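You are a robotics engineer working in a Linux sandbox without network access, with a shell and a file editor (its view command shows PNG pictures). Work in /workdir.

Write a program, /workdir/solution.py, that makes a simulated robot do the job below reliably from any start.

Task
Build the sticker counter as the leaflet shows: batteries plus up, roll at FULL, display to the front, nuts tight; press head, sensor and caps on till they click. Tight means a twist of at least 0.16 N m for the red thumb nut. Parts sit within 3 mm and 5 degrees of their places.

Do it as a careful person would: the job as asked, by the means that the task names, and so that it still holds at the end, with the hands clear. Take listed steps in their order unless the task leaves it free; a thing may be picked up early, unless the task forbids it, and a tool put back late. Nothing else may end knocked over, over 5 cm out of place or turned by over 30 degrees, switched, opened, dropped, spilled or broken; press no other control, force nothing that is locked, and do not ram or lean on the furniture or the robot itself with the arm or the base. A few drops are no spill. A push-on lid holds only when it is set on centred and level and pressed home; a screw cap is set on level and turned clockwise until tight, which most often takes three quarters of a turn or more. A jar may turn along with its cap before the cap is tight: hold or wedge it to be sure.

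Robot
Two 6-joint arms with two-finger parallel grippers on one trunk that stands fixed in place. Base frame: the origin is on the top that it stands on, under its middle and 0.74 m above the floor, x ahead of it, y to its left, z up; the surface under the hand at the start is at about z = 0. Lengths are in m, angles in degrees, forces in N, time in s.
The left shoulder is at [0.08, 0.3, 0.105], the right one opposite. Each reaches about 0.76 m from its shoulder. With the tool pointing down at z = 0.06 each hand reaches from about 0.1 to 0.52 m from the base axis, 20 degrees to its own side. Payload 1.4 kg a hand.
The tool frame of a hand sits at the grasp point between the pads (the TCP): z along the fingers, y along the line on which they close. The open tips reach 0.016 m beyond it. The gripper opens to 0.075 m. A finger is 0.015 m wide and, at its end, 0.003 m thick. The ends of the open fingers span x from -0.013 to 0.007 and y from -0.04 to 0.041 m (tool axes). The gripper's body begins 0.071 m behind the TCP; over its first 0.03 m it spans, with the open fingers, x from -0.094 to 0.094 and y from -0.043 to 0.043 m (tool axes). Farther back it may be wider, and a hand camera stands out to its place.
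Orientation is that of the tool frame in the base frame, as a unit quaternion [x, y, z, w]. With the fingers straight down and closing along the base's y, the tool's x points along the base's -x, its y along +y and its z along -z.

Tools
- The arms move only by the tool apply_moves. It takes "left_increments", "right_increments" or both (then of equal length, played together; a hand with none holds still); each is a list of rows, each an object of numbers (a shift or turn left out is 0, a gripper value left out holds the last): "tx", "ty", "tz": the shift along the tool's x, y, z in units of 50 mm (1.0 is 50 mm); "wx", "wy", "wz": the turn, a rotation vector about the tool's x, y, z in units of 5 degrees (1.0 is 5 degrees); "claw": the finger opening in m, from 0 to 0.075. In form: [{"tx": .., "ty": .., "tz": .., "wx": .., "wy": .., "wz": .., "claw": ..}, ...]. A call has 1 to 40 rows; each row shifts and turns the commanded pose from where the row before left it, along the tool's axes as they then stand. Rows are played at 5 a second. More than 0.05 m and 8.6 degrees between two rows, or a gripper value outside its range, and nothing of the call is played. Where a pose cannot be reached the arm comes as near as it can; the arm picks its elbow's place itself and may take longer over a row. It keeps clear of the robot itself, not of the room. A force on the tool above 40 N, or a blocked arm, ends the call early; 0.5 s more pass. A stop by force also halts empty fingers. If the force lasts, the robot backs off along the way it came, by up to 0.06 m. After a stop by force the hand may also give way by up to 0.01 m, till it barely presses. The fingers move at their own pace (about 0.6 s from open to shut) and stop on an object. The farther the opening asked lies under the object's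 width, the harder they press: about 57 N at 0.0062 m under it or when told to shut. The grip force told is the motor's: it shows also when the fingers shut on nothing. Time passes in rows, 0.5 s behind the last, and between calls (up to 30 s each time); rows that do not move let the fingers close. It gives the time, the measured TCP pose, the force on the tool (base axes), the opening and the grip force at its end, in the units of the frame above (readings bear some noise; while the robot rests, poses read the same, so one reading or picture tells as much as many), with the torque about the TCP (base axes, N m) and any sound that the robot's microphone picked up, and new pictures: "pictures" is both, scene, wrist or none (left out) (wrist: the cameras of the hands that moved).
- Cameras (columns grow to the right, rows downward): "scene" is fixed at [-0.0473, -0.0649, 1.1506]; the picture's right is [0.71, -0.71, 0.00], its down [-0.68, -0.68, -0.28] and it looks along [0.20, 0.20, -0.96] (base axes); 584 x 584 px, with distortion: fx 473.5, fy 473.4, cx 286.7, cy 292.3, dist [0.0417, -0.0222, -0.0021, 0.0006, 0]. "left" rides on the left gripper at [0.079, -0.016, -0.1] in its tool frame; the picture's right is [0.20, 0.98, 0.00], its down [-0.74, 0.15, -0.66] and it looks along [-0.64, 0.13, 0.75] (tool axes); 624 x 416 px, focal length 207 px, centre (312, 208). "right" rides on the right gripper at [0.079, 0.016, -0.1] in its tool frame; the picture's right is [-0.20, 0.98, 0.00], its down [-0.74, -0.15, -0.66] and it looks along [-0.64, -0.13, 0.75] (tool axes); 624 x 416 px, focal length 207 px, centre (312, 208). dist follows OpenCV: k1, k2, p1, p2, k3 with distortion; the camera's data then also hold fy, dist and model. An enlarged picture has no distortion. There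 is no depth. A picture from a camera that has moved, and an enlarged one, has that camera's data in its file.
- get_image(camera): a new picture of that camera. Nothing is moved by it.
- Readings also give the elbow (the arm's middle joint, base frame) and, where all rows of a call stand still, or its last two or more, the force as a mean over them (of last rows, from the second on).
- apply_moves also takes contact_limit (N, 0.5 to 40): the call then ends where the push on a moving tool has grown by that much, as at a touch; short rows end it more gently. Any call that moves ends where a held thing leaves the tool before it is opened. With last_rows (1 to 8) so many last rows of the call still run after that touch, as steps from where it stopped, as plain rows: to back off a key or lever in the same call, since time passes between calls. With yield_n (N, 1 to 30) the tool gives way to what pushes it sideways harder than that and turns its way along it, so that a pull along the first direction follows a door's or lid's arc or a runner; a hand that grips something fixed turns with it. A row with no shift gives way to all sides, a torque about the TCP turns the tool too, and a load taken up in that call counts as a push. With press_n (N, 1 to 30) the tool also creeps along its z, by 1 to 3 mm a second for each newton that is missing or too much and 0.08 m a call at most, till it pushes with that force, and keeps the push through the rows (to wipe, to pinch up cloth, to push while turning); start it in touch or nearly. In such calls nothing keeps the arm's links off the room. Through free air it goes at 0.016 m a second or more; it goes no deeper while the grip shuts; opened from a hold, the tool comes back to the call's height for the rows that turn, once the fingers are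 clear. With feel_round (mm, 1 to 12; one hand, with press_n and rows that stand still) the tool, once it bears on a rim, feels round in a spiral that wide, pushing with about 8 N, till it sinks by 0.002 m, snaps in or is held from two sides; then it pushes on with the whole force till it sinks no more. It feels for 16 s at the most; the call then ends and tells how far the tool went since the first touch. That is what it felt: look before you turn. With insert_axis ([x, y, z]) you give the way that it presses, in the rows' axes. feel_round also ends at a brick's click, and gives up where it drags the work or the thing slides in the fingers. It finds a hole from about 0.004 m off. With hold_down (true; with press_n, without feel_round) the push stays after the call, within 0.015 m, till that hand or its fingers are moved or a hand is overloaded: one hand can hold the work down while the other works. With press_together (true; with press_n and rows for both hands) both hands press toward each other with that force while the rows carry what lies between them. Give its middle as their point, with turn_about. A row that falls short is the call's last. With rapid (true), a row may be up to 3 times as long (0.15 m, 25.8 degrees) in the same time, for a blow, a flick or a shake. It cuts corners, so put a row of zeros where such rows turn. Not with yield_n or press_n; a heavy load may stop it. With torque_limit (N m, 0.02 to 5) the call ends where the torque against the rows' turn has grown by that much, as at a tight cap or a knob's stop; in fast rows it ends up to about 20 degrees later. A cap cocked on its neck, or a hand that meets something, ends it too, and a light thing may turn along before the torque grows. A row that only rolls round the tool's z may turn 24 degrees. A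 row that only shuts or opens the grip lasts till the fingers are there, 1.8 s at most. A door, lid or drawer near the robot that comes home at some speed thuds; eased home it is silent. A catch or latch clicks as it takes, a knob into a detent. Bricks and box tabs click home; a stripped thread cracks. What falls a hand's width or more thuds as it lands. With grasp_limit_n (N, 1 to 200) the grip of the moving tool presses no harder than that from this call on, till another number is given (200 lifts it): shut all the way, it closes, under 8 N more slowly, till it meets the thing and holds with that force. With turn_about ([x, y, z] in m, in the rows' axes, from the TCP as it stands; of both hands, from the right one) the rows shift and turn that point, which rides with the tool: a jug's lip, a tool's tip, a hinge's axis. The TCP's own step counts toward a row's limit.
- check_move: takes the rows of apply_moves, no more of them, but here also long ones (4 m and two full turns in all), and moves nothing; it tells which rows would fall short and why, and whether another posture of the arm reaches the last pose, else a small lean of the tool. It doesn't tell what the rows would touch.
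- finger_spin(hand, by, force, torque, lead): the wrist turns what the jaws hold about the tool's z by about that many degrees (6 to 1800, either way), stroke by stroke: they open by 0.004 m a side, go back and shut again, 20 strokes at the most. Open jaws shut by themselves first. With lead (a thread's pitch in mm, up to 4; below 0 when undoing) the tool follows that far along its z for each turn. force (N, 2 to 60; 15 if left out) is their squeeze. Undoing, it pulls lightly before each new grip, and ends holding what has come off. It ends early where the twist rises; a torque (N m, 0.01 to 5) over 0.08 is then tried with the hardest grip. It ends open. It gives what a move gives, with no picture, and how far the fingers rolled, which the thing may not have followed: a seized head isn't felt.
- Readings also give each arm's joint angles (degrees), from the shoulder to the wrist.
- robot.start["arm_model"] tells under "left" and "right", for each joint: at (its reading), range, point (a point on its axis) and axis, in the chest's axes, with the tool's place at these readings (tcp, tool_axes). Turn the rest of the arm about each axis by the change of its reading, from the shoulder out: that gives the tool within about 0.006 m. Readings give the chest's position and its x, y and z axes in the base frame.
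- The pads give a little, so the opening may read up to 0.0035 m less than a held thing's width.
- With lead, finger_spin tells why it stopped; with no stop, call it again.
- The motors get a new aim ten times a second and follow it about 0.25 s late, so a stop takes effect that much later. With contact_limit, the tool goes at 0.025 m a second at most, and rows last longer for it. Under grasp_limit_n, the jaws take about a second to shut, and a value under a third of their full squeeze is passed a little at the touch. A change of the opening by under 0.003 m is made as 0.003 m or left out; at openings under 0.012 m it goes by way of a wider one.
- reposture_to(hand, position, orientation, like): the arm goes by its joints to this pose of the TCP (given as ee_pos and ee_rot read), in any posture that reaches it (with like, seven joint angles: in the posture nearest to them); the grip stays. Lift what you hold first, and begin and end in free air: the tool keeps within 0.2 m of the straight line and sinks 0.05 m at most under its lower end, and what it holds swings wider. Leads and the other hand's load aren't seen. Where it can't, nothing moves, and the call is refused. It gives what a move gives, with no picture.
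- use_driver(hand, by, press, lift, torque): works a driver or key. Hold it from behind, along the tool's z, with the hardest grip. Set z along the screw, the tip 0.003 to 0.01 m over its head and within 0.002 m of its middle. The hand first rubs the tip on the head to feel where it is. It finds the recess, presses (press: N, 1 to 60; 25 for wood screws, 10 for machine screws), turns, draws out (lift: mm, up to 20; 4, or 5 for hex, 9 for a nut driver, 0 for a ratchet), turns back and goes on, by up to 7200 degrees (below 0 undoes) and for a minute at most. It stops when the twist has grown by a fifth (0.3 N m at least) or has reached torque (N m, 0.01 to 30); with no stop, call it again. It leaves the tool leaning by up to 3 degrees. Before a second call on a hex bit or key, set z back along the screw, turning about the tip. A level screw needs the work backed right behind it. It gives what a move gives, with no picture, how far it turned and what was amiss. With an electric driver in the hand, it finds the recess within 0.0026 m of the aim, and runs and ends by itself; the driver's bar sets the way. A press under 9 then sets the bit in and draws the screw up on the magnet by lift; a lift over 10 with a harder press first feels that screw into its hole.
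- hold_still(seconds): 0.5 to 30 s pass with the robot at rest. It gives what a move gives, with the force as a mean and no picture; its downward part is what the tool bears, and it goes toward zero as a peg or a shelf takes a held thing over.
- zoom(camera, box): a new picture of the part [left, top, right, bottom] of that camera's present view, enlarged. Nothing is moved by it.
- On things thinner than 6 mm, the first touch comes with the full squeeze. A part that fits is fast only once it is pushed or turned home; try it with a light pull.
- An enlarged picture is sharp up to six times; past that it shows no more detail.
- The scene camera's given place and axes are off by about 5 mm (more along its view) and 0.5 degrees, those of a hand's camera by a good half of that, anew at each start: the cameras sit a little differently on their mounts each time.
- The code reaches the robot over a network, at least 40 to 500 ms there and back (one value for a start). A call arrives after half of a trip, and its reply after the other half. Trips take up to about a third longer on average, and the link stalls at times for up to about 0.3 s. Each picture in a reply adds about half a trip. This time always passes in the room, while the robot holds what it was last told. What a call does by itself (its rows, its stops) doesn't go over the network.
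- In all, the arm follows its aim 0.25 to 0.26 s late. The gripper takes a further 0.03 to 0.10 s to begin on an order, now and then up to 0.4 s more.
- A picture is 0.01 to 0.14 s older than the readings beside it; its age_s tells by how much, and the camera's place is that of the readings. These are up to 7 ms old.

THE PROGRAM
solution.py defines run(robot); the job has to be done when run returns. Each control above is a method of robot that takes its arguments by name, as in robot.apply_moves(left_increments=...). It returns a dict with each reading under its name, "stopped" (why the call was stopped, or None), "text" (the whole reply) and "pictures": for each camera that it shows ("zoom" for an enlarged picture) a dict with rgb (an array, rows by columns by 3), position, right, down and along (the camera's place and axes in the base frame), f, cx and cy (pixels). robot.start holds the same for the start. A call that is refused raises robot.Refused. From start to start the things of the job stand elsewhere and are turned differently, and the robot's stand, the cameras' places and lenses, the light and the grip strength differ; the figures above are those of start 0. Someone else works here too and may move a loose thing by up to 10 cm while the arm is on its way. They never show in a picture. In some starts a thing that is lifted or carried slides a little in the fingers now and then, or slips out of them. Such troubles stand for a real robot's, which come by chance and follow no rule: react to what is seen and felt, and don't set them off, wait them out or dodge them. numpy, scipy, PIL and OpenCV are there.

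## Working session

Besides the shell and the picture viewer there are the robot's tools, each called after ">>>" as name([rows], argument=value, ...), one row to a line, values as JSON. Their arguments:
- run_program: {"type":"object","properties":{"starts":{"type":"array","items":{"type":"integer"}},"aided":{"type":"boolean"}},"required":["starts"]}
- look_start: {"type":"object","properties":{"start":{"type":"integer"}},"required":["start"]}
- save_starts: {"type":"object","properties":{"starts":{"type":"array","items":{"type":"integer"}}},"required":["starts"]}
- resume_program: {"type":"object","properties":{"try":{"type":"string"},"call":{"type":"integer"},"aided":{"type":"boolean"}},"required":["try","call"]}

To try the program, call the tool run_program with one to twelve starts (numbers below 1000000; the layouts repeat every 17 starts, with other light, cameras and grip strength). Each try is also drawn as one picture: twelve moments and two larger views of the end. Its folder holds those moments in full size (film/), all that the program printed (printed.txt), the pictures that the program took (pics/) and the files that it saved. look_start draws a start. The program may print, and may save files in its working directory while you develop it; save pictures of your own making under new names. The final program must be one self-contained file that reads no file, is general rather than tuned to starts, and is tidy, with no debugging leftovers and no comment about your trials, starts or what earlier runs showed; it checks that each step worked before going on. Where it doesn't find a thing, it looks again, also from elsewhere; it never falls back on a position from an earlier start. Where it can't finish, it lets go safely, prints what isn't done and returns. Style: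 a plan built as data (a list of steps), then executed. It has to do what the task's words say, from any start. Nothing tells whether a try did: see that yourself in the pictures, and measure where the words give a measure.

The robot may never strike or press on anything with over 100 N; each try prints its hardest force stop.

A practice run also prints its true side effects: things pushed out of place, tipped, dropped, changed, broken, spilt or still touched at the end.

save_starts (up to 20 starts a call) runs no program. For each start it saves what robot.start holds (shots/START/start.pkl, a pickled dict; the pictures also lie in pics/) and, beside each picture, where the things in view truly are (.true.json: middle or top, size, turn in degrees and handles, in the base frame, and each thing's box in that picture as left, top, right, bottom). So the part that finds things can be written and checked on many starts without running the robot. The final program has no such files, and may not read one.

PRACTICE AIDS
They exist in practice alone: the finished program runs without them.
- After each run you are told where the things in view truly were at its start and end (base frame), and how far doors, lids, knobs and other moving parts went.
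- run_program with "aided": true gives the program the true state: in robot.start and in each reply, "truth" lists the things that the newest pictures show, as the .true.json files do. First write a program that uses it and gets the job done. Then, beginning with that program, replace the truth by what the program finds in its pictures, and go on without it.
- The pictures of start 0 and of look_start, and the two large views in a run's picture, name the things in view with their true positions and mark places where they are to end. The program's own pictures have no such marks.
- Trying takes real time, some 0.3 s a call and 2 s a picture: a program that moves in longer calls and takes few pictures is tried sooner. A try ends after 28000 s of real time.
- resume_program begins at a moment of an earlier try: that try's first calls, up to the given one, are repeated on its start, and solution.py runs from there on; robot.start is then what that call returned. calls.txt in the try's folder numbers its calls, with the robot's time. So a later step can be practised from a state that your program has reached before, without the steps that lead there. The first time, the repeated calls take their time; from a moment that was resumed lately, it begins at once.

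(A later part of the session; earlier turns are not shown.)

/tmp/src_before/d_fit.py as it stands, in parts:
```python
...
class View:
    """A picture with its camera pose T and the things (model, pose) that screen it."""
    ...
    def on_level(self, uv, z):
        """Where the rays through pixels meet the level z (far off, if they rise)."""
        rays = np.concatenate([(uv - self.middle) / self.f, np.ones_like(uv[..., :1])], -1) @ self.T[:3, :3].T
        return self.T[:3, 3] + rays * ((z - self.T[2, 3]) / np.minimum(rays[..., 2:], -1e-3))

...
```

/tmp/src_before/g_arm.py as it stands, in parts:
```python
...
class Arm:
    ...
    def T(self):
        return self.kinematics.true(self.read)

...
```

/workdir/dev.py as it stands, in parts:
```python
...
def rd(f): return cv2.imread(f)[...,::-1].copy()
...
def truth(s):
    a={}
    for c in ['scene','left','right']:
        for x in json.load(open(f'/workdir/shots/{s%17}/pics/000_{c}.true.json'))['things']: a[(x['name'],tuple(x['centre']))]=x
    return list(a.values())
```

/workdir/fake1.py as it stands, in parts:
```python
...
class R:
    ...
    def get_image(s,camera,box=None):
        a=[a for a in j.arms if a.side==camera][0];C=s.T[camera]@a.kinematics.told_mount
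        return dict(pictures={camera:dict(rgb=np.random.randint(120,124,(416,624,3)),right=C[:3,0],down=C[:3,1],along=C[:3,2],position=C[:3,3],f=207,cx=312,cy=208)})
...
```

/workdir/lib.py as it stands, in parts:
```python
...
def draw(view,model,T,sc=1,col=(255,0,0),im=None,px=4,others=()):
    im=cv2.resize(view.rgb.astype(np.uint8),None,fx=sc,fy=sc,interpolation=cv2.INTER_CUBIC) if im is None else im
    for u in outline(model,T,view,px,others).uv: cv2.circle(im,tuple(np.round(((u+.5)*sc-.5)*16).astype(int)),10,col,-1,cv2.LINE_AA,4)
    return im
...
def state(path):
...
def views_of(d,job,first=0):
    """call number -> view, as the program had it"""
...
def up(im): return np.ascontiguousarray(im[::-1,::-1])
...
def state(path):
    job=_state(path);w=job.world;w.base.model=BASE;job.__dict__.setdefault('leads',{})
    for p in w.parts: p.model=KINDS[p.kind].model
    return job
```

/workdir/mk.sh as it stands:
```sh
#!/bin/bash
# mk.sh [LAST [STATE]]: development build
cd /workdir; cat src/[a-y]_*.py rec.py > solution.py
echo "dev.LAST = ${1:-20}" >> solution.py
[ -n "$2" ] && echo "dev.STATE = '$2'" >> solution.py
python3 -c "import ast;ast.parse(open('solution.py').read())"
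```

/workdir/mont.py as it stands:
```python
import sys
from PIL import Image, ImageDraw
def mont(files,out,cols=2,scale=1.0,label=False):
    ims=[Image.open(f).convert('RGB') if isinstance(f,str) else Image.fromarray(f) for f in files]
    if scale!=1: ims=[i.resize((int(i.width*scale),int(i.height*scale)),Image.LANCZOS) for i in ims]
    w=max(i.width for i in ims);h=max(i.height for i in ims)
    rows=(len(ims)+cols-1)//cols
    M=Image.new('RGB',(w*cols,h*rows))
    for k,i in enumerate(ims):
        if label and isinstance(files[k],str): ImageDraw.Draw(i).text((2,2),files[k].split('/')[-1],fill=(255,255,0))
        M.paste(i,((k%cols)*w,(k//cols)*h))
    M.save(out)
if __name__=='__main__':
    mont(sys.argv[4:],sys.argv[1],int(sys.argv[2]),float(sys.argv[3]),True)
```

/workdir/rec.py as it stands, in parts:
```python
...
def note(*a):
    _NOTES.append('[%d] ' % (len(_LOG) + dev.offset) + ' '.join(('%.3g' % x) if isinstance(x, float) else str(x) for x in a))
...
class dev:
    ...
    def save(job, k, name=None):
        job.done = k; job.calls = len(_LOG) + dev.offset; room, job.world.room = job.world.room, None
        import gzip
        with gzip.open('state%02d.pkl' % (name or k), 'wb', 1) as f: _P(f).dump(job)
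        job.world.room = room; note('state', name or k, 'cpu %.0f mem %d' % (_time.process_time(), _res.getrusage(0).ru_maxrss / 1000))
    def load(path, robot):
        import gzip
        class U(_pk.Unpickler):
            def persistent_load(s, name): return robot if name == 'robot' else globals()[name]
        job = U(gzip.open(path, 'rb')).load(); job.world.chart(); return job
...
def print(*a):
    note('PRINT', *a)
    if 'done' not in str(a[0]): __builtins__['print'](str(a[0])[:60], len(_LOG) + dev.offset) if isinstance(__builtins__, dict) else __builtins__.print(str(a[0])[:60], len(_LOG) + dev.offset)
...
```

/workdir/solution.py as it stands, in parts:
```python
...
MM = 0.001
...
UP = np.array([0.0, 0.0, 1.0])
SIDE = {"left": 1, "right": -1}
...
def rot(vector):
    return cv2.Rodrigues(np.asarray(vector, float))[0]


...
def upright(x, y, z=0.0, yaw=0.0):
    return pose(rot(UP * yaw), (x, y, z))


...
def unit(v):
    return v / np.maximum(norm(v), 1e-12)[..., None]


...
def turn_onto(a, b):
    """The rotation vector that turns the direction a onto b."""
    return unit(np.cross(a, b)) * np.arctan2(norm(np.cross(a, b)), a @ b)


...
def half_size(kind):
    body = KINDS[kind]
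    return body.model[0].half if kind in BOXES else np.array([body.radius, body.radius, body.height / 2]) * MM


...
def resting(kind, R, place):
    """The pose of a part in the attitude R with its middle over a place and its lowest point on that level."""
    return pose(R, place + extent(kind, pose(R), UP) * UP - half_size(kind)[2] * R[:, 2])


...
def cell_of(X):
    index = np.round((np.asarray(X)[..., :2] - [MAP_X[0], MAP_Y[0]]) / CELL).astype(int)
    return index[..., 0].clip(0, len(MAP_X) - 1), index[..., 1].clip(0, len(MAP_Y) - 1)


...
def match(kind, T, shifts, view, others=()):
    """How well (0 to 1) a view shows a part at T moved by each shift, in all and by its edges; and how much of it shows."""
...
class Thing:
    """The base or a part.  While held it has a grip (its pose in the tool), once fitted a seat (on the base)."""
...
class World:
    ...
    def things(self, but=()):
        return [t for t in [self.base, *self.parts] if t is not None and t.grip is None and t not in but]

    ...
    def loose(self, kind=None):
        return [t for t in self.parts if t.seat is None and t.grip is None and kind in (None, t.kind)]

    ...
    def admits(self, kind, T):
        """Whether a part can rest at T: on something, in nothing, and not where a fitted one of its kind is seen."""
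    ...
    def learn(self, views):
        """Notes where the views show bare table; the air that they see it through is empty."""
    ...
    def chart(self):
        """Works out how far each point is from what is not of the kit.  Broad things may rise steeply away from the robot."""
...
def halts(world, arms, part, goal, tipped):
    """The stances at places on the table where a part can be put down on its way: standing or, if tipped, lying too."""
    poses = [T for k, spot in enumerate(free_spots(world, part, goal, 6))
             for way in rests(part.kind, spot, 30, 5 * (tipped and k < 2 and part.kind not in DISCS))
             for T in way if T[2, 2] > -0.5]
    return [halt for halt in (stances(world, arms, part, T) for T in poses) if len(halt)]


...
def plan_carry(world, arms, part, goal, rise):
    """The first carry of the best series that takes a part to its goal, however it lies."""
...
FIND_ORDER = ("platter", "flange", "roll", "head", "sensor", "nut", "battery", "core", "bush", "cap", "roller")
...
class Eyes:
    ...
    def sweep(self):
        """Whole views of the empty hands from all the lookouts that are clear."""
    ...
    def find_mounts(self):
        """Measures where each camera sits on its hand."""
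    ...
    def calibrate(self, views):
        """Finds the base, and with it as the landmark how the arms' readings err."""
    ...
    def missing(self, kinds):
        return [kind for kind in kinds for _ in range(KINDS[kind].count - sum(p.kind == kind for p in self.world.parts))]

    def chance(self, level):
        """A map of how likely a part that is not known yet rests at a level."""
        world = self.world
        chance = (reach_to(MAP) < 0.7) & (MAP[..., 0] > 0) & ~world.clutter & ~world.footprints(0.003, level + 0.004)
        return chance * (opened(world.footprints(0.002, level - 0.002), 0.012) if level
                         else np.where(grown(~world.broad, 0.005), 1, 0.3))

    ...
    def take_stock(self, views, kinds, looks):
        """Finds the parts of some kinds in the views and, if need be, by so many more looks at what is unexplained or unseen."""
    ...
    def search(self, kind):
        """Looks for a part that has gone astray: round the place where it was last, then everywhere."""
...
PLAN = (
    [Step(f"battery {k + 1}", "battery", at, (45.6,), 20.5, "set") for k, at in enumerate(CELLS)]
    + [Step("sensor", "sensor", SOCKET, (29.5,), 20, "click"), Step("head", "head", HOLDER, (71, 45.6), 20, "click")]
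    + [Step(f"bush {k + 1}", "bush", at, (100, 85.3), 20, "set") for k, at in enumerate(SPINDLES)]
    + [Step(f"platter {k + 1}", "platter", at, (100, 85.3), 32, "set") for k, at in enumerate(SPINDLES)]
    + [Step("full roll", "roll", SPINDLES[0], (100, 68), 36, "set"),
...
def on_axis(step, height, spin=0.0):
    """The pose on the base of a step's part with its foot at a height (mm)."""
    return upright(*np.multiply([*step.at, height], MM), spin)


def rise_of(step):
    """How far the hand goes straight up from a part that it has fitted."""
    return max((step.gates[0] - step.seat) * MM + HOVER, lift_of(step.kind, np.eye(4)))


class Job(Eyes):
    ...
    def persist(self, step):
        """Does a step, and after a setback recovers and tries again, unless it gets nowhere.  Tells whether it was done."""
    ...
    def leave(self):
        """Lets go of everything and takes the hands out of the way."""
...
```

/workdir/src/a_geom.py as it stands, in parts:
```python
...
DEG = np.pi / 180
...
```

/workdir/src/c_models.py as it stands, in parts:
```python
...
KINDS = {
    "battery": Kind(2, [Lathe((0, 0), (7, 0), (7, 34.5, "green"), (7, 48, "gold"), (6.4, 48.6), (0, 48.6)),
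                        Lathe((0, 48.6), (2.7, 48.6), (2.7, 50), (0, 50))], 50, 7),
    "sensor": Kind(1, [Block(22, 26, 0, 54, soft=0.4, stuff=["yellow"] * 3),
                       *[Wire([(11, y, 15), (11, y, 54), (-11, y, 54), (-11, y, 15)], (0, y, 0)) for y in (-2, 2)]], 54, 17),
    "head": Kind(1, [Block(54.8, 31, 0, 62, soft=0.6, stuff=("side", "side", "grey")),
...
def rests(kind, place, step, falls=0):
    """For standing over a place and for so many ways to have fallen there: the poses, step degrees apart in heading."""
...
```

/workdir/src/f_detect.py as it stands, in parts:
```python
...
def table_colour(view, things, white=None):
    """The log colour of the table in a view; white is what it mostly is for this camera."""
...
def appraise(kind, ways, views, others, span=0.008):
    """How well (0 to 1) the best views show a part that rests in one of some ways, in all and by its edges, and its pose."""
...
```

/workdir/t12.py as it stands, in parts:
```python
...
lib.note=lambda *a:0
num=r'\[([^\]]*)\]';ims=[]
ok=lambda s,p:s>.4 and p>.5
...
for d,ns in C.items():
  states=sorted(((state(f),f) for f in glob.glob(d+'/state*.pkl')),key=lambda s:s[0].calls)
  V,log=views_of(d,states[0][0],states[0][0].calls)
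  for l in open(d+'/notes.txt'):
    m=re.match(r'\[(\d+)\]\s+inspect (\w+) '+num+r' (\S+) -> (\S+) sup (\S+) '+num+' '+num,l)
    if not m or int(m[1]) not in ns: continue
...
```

View /workdir/v/a.png

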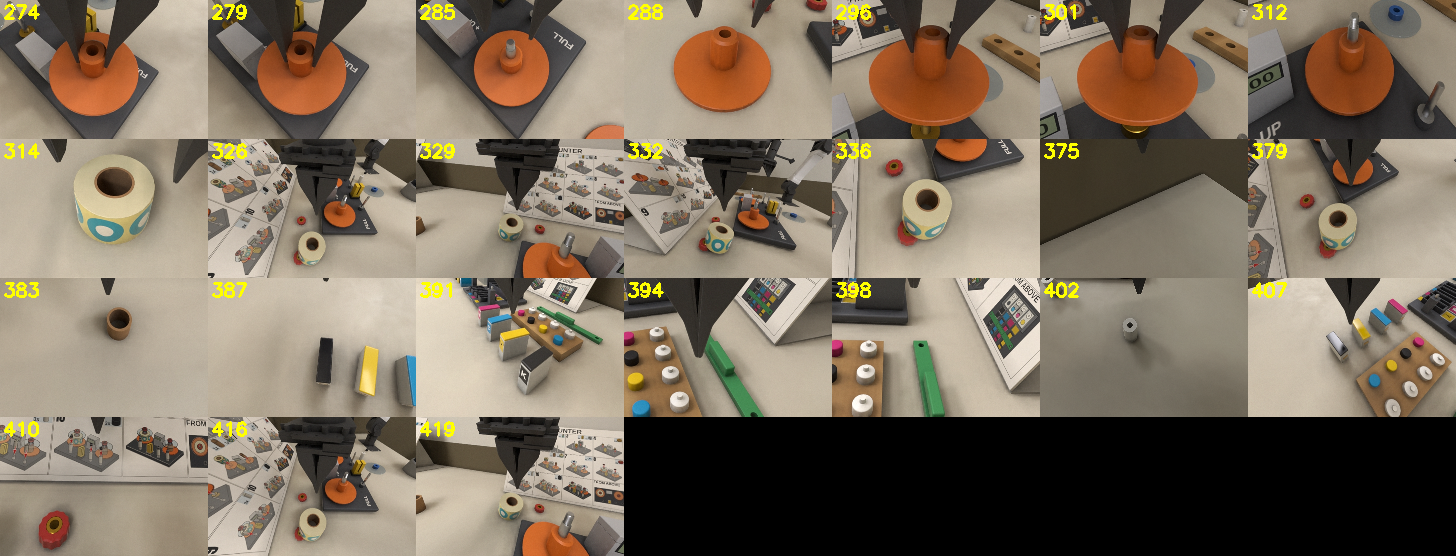

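```bash
cd /workdir && cat > t14.py <<'E'
import json,time
from lib import *
d='runs/032_start89/pics/'
ims=[]
for n,uv0 in [(336,(624-285,416-225)),(379,(624-272,416-255)),(326,(624-312,416-330)),(329,(624-285,416-265)),(332,(624-285,416-295))]:
    j=json.load(open(d+'%d_zoom.json'%n));v=View(dict(j,rgb=rd(d+'%d_zoom.png'%n)));v.enlarged=True;v.white=table_colour(v,[])
    place=v.on_level(np.array([uv0],float),0.024)[0]*[1,1,0]
    ways=rests('roll',place,10,5);out=[]
    for w in ([ways[0],ways[2]],ways):
        t=time.time();g=appraise('roll',w,[v],[],.015);out.append('%.2f %.2f tilt %.0f %.1fs'%(g.score,g.support,np.arccos(g.T[2,2])/DEG,time.time()-t))
    print(n,place,out);ims.append(up(draw(v,KINDS['roll'].model,g.T)[...,::-1]))
ims.append(0*ims[0]);cv2.imwrite('v/a.png',np.vstack([np.hstack(ims[:3]),np.hstack(ims[3:])]))
E
python3 t14.py
```

```text
336 [0.45 0.19 0.  ] ['0.47 0.44 tilt nan 1.9s', '0.77 0.82 tilt 17 3.1s']
379 [0.45 0.18 0.  ] ['0.52 0.46 tilt 0 1.7s', '0.77 0.81 tilt 17 1.7s']
326 [0.44 0.19 0.  ] ['0.62 0.54 tilt 0 0.9s', '0.71 0.68 tilt 17 1.5s']
329 [0.45 0.18 0.  ] ['0.31 0.33 tilt 0 1.6s', '0.61 0.54 tilt 15 2.3s']
332 [0.44 0.19 0.  ] ['0.48 0.40 tilt 90 2.1s', '0.77 0.67 tilt 16 2.5s']
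/workdir/t14.py:10: RuntimeWarning: invalid value encountered in arccos
  t=time.time();g=appraise('roll',w,[v],[],.015);out.append('%.2f %.2f tilt %.0f %.1fs'%(g.score,g.support,np.arccos(g.T[2,2])/DEG,time.time()-t))
```

View /workdir/v/a.png

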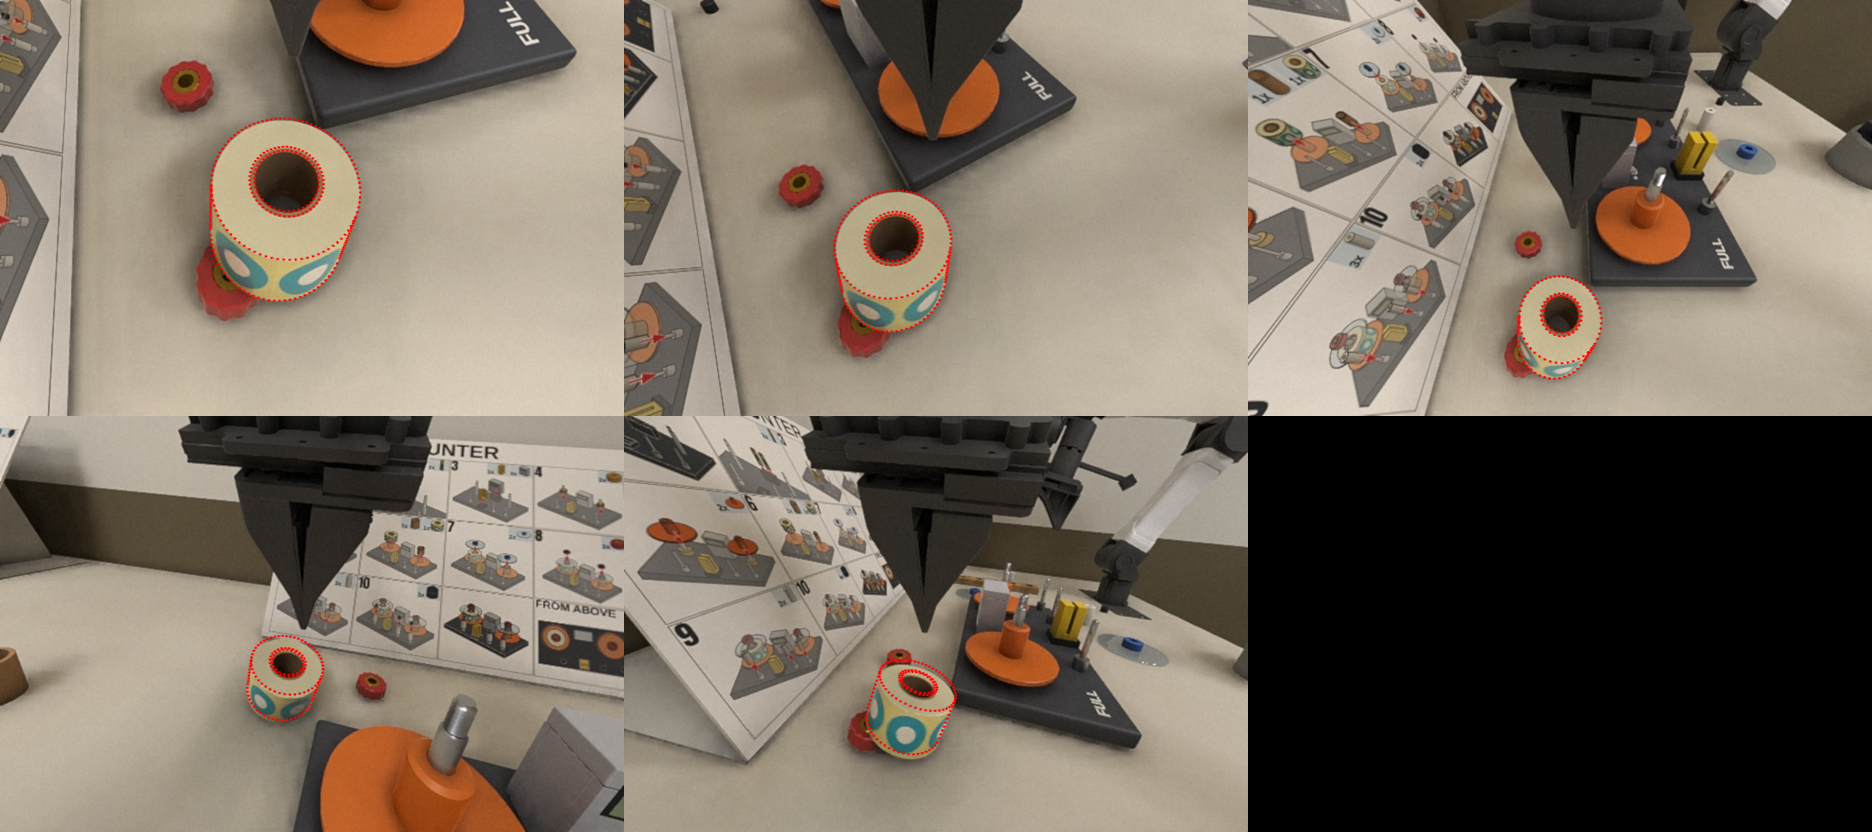

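```bash
cd /workdir && python3 -c "
from dev import *
print([(x['name'],x['centre']) for x in truth(89) if 'nut' in x['name'] or 'roll' in x['name']])"; sed -n 275,300p runs/032_start89/calls.txt; cat runs/032_start89/pics/332_zoom.json | head -c 600; ./mk.sh 9 && cat >> solution.py <<'E'
def _run(robot):
    job = Job(robot); w = job.world
    job.find_mounts(); views = job.sweep(); job.calibrate(views)
    for step in PLAN[:8]:
        part = Thing(step.kind, w.base.T @ on_axis(step, step.seat)); part.seat = on_axis(step, step.seat); w.parts.append(part); job.fitted[step] = part
    w.parts.append(Thing('roll', upright(0.445, 0.185, 0)))
    w.learn(views)
    job.take_stock(views, FIND_ORDER, 1)
    note('missing', job.missing(FIND_ORDER))
    w.parts.remove(w.loose('roll')[0])
    dev.save(job, 8)
    job.last_seen['roll'] = np.array([0.44, 0.19, 0.1]); job.upset = True
    job.search('roll')
    print('OK' if job.persist(PLAN[8]) else 'FAILED')
    job.leave()
E
python3 -c "import ast;ast.parse(open('solution.py').read())"
```

```text
[('full sticker roll', [0.521, 0.331, 0.017]), ('white guide roller', [0.295, -0.345, 0.018]), ('white guide roller', [0.428, -0.41, 0.018]), ('white guide roller', [0.194, -0.119, 0.018]), ('red thumb nut', [0.473, 0.187, 0.007]), ('red thumb nut', [0.479, 0.1, 0.007])]
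275 538.9 s apply_moves
276 539.3 s zoom
277 540.7 s apply_moves
278 542.9 s apply_moves
279 544.1 s apply_moves
280 546.6 s apply_moves
281 548.1 s apply_moves
282 553.2 s apply_moves
283 555.0 s apply_moves
284 556.6 s apply_moves
285 560.0 s apply_moves
286 560.3 s get_image
287 560.9 s zoom
288 565.7 s apply_moves
289 566.1 s get_image
290 566.7 s zoom
291 571.6 s apply_moves
292 572.0 s get_image
293 572.6 s zoom
294 605.2 s apply_moves
295 605.6 s get_image
296 606.2 s zoom
297 631.3 s apply_moves
298 631.7 s get_image
299 634.3 s apply_moves
300 634.8 s get_image
{"position": [0.4182, 0.3106, 0.1602], "right": [0.9691, 0.2174, -0.1164], "down": [0.1871, -0.3405, 0.9215], "along": [0.1607, -0.9148, -0.3707], "f": 232.1, "cx": 320.4, "cy": 233.0, "age_s": 0.049}
```

>>> resume_program(try="032_start89", call=293)

```text
start 89: the program ran to its end; ended at 573 s after 0 calls; force stops 0; side effects: none; picture: runs/033_start89/film.png
truly, at the start (base frame, m): sticker counter base middle [0.337, 0.01, 0.05], turned -93.0 degrees; brass thrust bush middle [0.288, 0.282, 0.006], turned 93.0 degrees; orange reel platter middle [0.178, 0.376, 0.018], turned -117.0 degrees; clear top flange middle [0.162, -0.041, 0.008], turned 7.0 degrees; orange reel platter middle [0.376, 0.248, 0.018], turned -173.0 degrees; clear top flange middle [0.393, -0.196, 0.008], turned -178.0 degrees; full sticker roll middle [0.521, 0.331, 0.017], turned 0.0 degrees; empty card core middle [0.394, 0.393, 0.017], turned 25.0 degrees; white guide roller middle [0.295, -0.345, 0.018], turned 112.0 degrees; white guide roller middle [0.428, -0.41, 0.018], turned -129.0 degrees; white guide roller middle [0.194, -0.119, 0.018], turned 176.0 degrees; green battery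 middle [0.233, -0.443, 0.025], turned -86.0 degrees; green battery middle [0.317, -0.202, 0.025], turned 165.0 degrees; red thumb nut middle [0.473, 0.187, 0.007], turned -113.0 degrees; red thumb nut middle [0.479, 0.1, 0.007], turned 91.0 degrees; black pin cap middle [0.528, -0.276, 0.006], turned -77.0 degrees
truly, at the end (base frame, m): sticker counter base middle [0.337, 0.01, 0.05], turned -93.0 degrees; orange reel platter middle [0.364, 0.093, 0.05], turned 30.0 degrees; clear top flange middle [0.162, -0.041, 0.008], turned 7.0 degrees; orange reel platter middle [0.354, -0.076, 0.05], turned 153.0 degrees; clear top flange middle [0.393, -0.196, 0.008], turned -178.0 degrees; full sticker roll middle [0.447, 0.178, 0.024], turned -24.0 degrees; empty card core middle [0.394, 0.393, 0.017], turned 25.0 degrees; white guide roller middle [0.295, -0.345, 0.018], turned 112.0 degrees; white guide roller middle [0.428, -0.41, 0.018], turned -129.0 degrees; white guide roller middle [0.194, -0.119, 0.018], turned 176.0 degrees; red thumb nut middle [0.474, 0.194, 0.008], turned -111.0 degrees; red thumb nut middle [0.479, 0.1, 0.007], turned 91.0 degrees; black pin cap middle [0.528, -0.276, 0.006], turned -77.0 degrees; black pin cap middle [0.5, -0.172, 0.006], turned 179.0 degrees; black pin cap middle [0.117, -0.21, 0.006], turned -49.0 degrees; yellow fork sensor middle [0.283, 0.013, 0.047], turned -93.0 degrees
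CRASH 0
```

```bash
cd /workdir; cat runs/033_start89/printed.txt; tail -20 runs/033_start89/notes.txt
```

```text
CRASH 0
[0] Traceback (most recent call last):
  File "solution.py", line 2473, in run
    _run(_Rec(robot))
    ~~~~^^^^^^^^^^^^^
  File "solution.py", line 2481, in _run
    job = Job(robot); w = job.world
  File "solution.py", line 2030, in __init__
    super().__init__(robot)
    ~~~~~~~~~~~~~~~~^^^^^^^
  File "solution.py", line 1763, in __init__
    self.arms = [Arm(robot, side) for side in SIDE]
                 ~~~^^^^^^^^^^^^^
  File "solution.py", line 1124, in __init__
    self.lens, self.white = View(robot.start["pictures"][side]), None
                                 ~~~~~~~~~~~~~~~~~~~~~~~^^^^^^
KeyError: 'left'

[0] PRINT CRASH                        ~~~~~~~~~~~~~~~~~~~~~~~^^^^^^
KeyError: 'left'
```

```bash
cd /workdir && grep -n "robot.start" src/*.py; python3 - <<'E'
s=open('solution.py').read()
s=s.replace("""    job = Job(robot); w = job.world
    job.find_mounts()""","""    first = _pk.load(open('/workdir/shots/4/start.pkl', 'rb'))
    now = robot.hold_still(seconds=0.5)
    robot.start = {**first, **now, 'pictures': {side: robot.get_image(camera=side)['pictures'][side] for side in SIDE}}
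    job = Job(robot); w = job.world
    job.find_mounts()""")
open('solution.py','w').write(s)
E
sed -n '/^class Arm/,/def picture/p' src/g_arm.py | head -50; grep -n "class Kinematics" -A22 src/e_calib.py; ls shots/4
```

```text
src/g_arm.py:43:        self.take(robot.start)
src/g_arm.py:46:        self.lens, self.white = View(robot.start["pictures"][side]), None
class Arm:
    """An arm with its gripper and camera.  It reads and aims in its own measure; all else is true."""

    def __init__(self, robot, side):
        self.robot, self.side, self.load, self.sounds = robot, side, None, ""
        self.take(robot.start)
        self.aim = self.read
        self.shut, self.way_in = False, self.read[:3, 3]
        self.lens, self.white = View(robot.start["pictures"][side]), None
        self.kinematics = Kinematics(side, inv(self.read) @ self.lens.T)

    def call(self, control, **arguments):
        try:
            reply = getattr(self.robot, control)(**arguments)
        except self.robot.Refused as refusal:
            raise Setback(f"the robot refused: {refusal}") from None
        self.sounds += reply.get("heard") or ""
        if reply.get('heard'): note('    heard', reply['heard'])
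        return reply

    def take(self, reply):
        side = self.side
        self.read = pose(Rotation.from_quat(reply[f"{side}_ee_rot"]).as_matrix(), reply[f"{side}_ee_pos"])
        self.width, self.force = reply[f"{side}_width"], np.array(reply[f"{side}_ft_force"])
        self.twist = reply[f"{side}_moment"][2]
        self.stopped, self.short = reply.get("stopped") or "", "out of reach" in reply.get("text", "")

    def holds(self):
        return self.load is not None and abs(self.width - self.load.width) < 4 * MM and "left the tool" not in self.stopped

    @property
    def T(self):
        return self.kinematics.true(self.read)

    def aim_for(self, T):
        return forward(self.side, self.kinematics.joints_for(T))

    def play(self, aims, claw=None, rest=0, **options):
        """Moves through the aims and then rests for some rows; tells whether it got through."""
        steps = [untwist(inv(a) @ b) for a, b in zip([self.aim, *aims], aims)] + [np.zeros(6)] * rest
        if not np.isfinite(steps).all():
            raise Setback("a pose is out of reach")
        rows = [dict(zip(ROW_NAMES, (step / ROW_UNITS).tolist())) for step in steps]
        if claw is not None:
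            rows[0]["claw"], self.shut = float(np.clip(claw, 0, 0.075)), claw <= 0
        for k in range(0, len(rows), 40):
            self.take(self.call("apply_moves", **{f"{self.side}_increments": rows[k:k + 40]}, **options))
            if self.stopped:
                break
        start, self.aim = self.aim, [self.aim, *aims][-1]
9:class Kinematics:
10-    """Turns the poses that an arm reads into true ones.
11-
12-    x holds six joint offsets, the sag of three joints, a shift beyond the one that makes the
13-    tool's place right at the home pose, and a small turn of the tool.
14-    """
15-
16-    SIGMA = np.r_[0.7, 0.7, 1.5, 3, 2, 3, 2, 4, 5, 1.5, 1.5, 1.5, 0.25, 0.25, 0.25] * np.repeat([DEG, MM, DEG], [9, 3, 3])
17-
18-    def __init__(self, side, mount):
19-        self.side, self.told_mount, self.mount = side, mount, mount
20-        self.home = inverse(side, pose(tool_rot(0, 0), (0.4, 0.3 * SIDE[side], 0.135)))
21-        self.set(np.zeros(len(self.SIGMA)))
22-
23-    def set(self, x):
24-        self.x, self.turn = x, pose(rot(x[12:]))
25-        drift = forward(self.side, self.home + self.offsets(self.home)) - forward(self.side, self.home)
26-        self.shift = x[9:12] - drift[:3, 3]
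27-
28-    @staticmethod
29-    def levers(q):
30-        """How far (m) the hand's weight hangs out from the three pitching joints."""
31-        upper, fore, hand = (q[..., 1:k].sum(-1) for k in (2, 3, 4))
pics
start.pkl
```

>>> resume_program(try="032_start89", call=293)

```text
start 89: the program ran to its end; ended at 778 s after 92 calls; force stops 0; side effects: none; picture: runs/034_start89/film.png
truly, at the start (base frame, m): sticker counter base middle [0.337, 0.01, 0.05], turned -93.0 degrees; brass thrust bush middle [0.288, 0.282, 0.006], turned 93.0 degrees; orange reel platter middle [0.178, 0.376, 0.018], turned -117.0 degrees; clear top flange middle [0.162, -0.041, 0.008], turned 7.0 degrees; orange reel platter middle [0.376, 0.248, 0.018], turned -173.0 degrees; clear top flange middle [0.393, -0.196, 0.008], turned -178.0 degrees; full sticker roll middle [0.521, 0.331, 0.017], turned 0.0 degrees; empty card core middle [0.394, 0.393, 0.017], turned 25.0 degrees; white guide roller middle [0.295, -0.345, 0.018], turned 112.0 degrees; white guide roller middle [0.428, -0.41, 0.018], turned -129.0 degrees; white guide roller middle [0.194, -0.119, 0.018], turned 176.0 degrees; green battery middle [0.233, -0.443, 0.025], turned -86.0 degrees; green battery middle [0.317, -0.202, 0.025], turned 165.0 degrees; red thumb nut middle [0.473, 0.187, 0.007], turned -113.0 degrees; red thumb nut middle [0.479, 0.1, 0.007], turned 91.0 degrees; black pin cap middle [0.528, -0.276, 0.006], turned -77.0 degrees
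truly, at the end (base frame, m): sticker counter base middle [0.337, 0.01, 0.05], turned -93.0 degrees; orange reel platter middle [0.363, 0.094, 0.05], turned 30.0 degrees; clear top flange middle [0.162, -0.041, 0.008], turned 7.0 degrees; orange reel platter middle [0.354, -0.076, 0.05], turned 153.0 degrees; clear top flange middle [0.393, -0.196, 0.008], turned -178.0 degrees; full sticker roll middle [0.363, 0.094, 0.053], turned 66.0 degrees; empty card core middle [0.394, 0.393, 0.017], turned 25.0 degrees; white guide roller middle [0.295, -0.345, 0.018], turned 112.0 degrees; white guide roller middle [0.428, -0.41, 0.018], turned -129.0 degrees; white guide roller middle [0.194, -0.119, 0.018], turned 176.0 degrees; red thumb nut middle [0.476, 0.195, 0.007], turned -112.0 degrees; red thumb nut middle [0.479, 0.1, 0.007], turned 91.0 degrees; black pin cap middle [0.528, -0.276, 0.006], turned -77.0 degrees; black pin cap middle [0.5, -0.172, 0.006], turned 179.0 degrees; black pin cap middle [0.117, -0.21, 0.006], turned -49.0 degrees; yellow fork sensor middle [0.283, 0.013, 0.047], turned -93.0 degrees
OK 89
```

```bash
cd /workdir; tail -40 runs/034_start89/notes.txt | cut -c1-200; python3 final.py; diff solution.py old/solution_030.py
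```

```text
[42]    found roller [ 424.8 -405.5   18. ] [-0.  0.  1.] 0.80
[42]    found roller [ 292.7 -343.    18. ] [0. 0. 1.] 0.80
[42]    look at [415. 420.  20.] left
[42]    route 0 short -15.0 ends 40.0 40.0
[43]    route 0 short -15.0 ends 40.0 40.0
[46] missing ['nut']
[46] state 8 cpu 23 mem 250
[46]    look at [440. 190.  20.] left
[46]    route 0 short -15.0 ends 40.0 40.0
[49]    look at [440. 190.  20.] left
[49]    route 0 short -15.0 ends 40.0 40.0
[52]    look at [440. 190.  20.] left
[52]    route 0 short -15.0 ends 40.0 40.0
[55]    found roll [445.7 179.1  23.9] [-0.2 -0.2  1. ] 0.73
[55]    look at [445.7 179.1  23.9] left
[55]    route 0 short -15.0 ends 40.0 40.0
[58]    inspect roll [445.7 179.1  23.9] 0.36 -> 0.78 sup 0.80 [ 0.1 -1.2  0.1] [-0.2 -0.2  1. ]
[58]    look at [445.8 177.9  24.1] left
[58]    route 0 short -15.0 ends 40.0 40.0
[61]    inspect roll [445.7 179.1  23.9] 0.36 -> 0.77 sup 0.74 [ 0.3 -0.9 -0.1] [-0.2 -0.2  1. ]
[61]    direct 2.6 22 24
[61]    chosen 2.6 left f0 43 15 left f0 132 15 [362.3  95.   36. ] [0. 0. 1.]
[61]    route 0 short -2.0 ends 40.0 21.8
[63]    hover 0 sup 0.76 [ 0.4 -0.3  0.1] [-0.3  0.8  0. ]
[67]    settled 2 [ 0.5 -0.1 -0.8] bias [ 1.3 -0.5  0.1]
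[68]    gripped 57.5 F [ 1.  -0.4  2.5]
[69]    route 1 short -2.0 ends 24.4 7.4
[72]    in hand sup 0.76 n 348 [-0.1  0.3  0.   0.2 -0.   0.2] 9
[72]    base sup 0.67 n 887 [-0.8  0.2 -0.3  1.9 -1.8  0.3] 0 0 1
[75]    settled 2 [0.4 0.  0.1] bias [-0.2 -1.3  0.4]
[75]    over 102.3 [-0.2 -0.4] tilt [0.4 0.1] F [-0.6  0.6 -1.6] w 57.5
[79]    in hand sup 0.77 n 348 [-0. -0.  0.  0. -0. -0.] 9
[79]    base sup 0.66 n 688 [-0.7  0.2 -0.1  1.  -0.9  0.3] 0 0 1
[85]    settled 5 [ 0.3 -0.6  0.6] bias [-0.4 -0.5  0.7]
[85]    over 69.9 [-0.8 -0.5] tilt [0.4 0.3] F [-0.6 -0.7 -0.2] w 57.5
[86]    stopped at 36.0 [-1.  -0.8] tilt [ 0.2 -0. ] F [-0.1  0.2  0.8] w 57.5
[89]    placed sup 0.79 n 308 col 0.50 [-0.9 -1.  -0. ]
[89] PRINT OK
[90]    route 0 short -11.0 ends 36.8 40.0
[91]    route 0 short -15.0 ends 40.0 40.0
undefined set()
unused local edges {'eye', 'step'}
unused local skin {'eye', 'step'}
unused local edges {'eye'}
unused local edges {'eye'}
2362 lines; longest 130
493,494c493,494
<     """Whether a part is a wide one that leans on something."""
<     return T[2, 2] < 0.995 and (kind in DISCS or (kind == "roll" and T[2, 2] > 0.8))
---
>     """Whether a part is a disc that leans on something."""
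>     return kind in DISCS and T[2, 2] < 0.995
512c512
<     turns = {"platter": [(0, 15, 0)], "flange": [(0, 15, 0)], "roll": [(0, 15, 0), *turns], "sensor": [(90, 0, 0), *turns],
---
>     turns = {"platter": [(0, 15, 0)], "flange": [(0, 15, 0)], "sensor": [(90, 0, 0), *turns],
1631,1632c1631,1632
<              for way in rests(part.kind, spot, 30, 5 * (tipped and k < 2))
<              for T in way if T[2, 2] > -0.5 and not propped(part.kind, T)]
---
>              for way in rests(part.kind, spot, 30, 5 * (tipped and k < 2 and part.kind not in DISCS))
>              for T in way if T[2, 2] > -0.5]
```

```bash
cd /workdir && cp solution.py old/solution_035.py && cp -r src old/src_035 && grep -l "inspect roll " runs/*/notes.txt | head -30; cat > t15.py <<'E'
import sys,time,re
import lib
from lib import *
lib.note=lambda *a:0
num=r'\[([^\]]*)\]'
for d in sys.argv[1:]:
  try:
    states=sorted(((state(f),f) for f in glob.glob(d+'/state*.pkl')),key=lambda s:s[0].calls)
    V,log=views_of(d,states[0][0],states[0][0].calls);k=0
    for l in open(d+'/notes.txt'):
        m=re.match(r'\[(\d+)\]\s+inspect (roll) '+num+r' (\S+) -> (\S+) sup (\S+) '+num+' '+num,l)
        if not m or int(m[1]) not in V or k>2: continue
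        k+=1;n,kind=int(m[1]),m[2];mid,sh,z=(np.array(m[k].split(),float) for k in (3,7,8));mid=mid+sh
        job=[s for s,_ in states if s.calls<=n][-1];w=job.world
        others=[(t.model,t.T) for t in w.things() if t.kind!=kind]
        v=V[n];v.white=table_colour(v,others,v.arm.white)
        level=max([x for x in (0,.02,.036,.073) if x<mid[2]*MM-min(half_size(kind))-.011]+[0])
        g=appraise(kind,rests(kind,np.r_[mid[:2]*MM,level],10,5),[v],others,.015)
        print(d[5:],n,'rec %s %s z%.1f | %.2f %.2f z%.3f'%(m[5],m[6],z[2],g.score,g.support,g.T[2,2]),flush=True)
  except Exception as e: print(d,'skip',repr(e)[:60])
E
timeout 100 python3 t15.py $(grep -l "inspect roll " runs/*/notes.txt | xargs -n1 dirname | tail -8)
python3 - <<'E'
from lib import *
job=state('runs/034_start89/state08.pkl');w=job.world
w.parts.append(Thing('nut',upright(.472,.187,0)));w.chart()
T=resting('roll',rot(turn_onto(UP,unit(np.array([-.24,-.17,.956])))),np.array([.4457,.178,0]))
print('admits',w.admits('roll',T),'chance',job.chance(0)[cell_of(np.array([.4457,.178,0]))])
r=Thing('roll',T);w.parts.append(r);s=PLAN[8]
c=plan_carry(w,job.arms,r,w.base.T@on_axis(s,s.seat),rise_of(s))
print([len(halts(w,job.arms,r,w.base.T,t)) for t in (False,True)])
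E
```

```text
runs/012_start6/notes.txt
runs/017_start17/notes.txt
runs/019_start0/notes.txt
runs/021_start6/notes.txt
runs/024_start10/notes.txt
runs/024_start11/notes.txt
runs/024_start6/notes.txt
runs/024_start7/notes.txt
runs/024_start8/notes.txt
runs/025_start50/notes.txt
runs/027_start61/notes.txt
runs/027_start65/notes.txt
runs/027_start69/notes.txt
runs/034_start89/notes.txt
024_start6 46 rec 0.75 0.82 z1.0 | 0.73 0.78 z0.993
024_start7 301 rec 0.01 0.57 z0.0 | 0.03 0.34 z-0.000
024_start7 387 rec 0.27 0.48 z0.0 | 0.26 0.48 z-0.000
024_start7 423 rec 0.23 0.24 z-0.0 | 0.77 0.69 z0.955
024_start8 170 rec 0.83 0.84 z1.0 | 0.83 0.84 z1.000
025_start50 318 rec 0.72 0.82 z1.0 | 0.67 0.82 z1.000
025_start50 321 rec 0.72 0.82 z1.0 | 0.78 0.74 z1.000
027_start61 320 rec 0.82 0.78 z1.0 | 0.82 0.78 z1.000
027_start61 324 rec 0.79 0.72 z1.0 | 0.77 0.72 z1.000
027_start65 163 rec 0.82 0.80 z1.0 | 0.82 0.80 z1.000
027_start65 166 rec 0.79 0.71 z1.0 | 0.77 0.71 z1.000
027_start69 171 rec 0.71 0.81 z1.0 | 0.75 0.80 z0.999
027_start69 174 rec 0.74 0.70 z1.0 | 0.77 0.70 z1.000
034_start89 58 rec 0.78 0.80 z1.0 | 0.78 0.80 z0.964
034_start89 61 rec 0.77 0.74 z1.0 | 0.75 0.74 z0.967
admits True chance 1.0
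   direct 3.0 14 24
   chosen 3.0 left f0 -145 -7 left f0 -108 -7 [362.32  94.98  36.  ] [0. 0. 1.]
[6, 30]
```

```bash
cd /workdir && cmp solution.py old/solution_035.py && grep -c "dev\.\|note(\|pickle\|open(" solution.py; tail -5 solution.py
```

```text
0
            print(f"survey: {setback}")
    while job.world.base is not None and steps and job.persist(steps[0]):
        print(f"{steps.pop(0).name}: done")
    job.leave()
    print("Not done: " + ", ".join(step.name for step in steps) if steps else "The sticker counter is built.")
```

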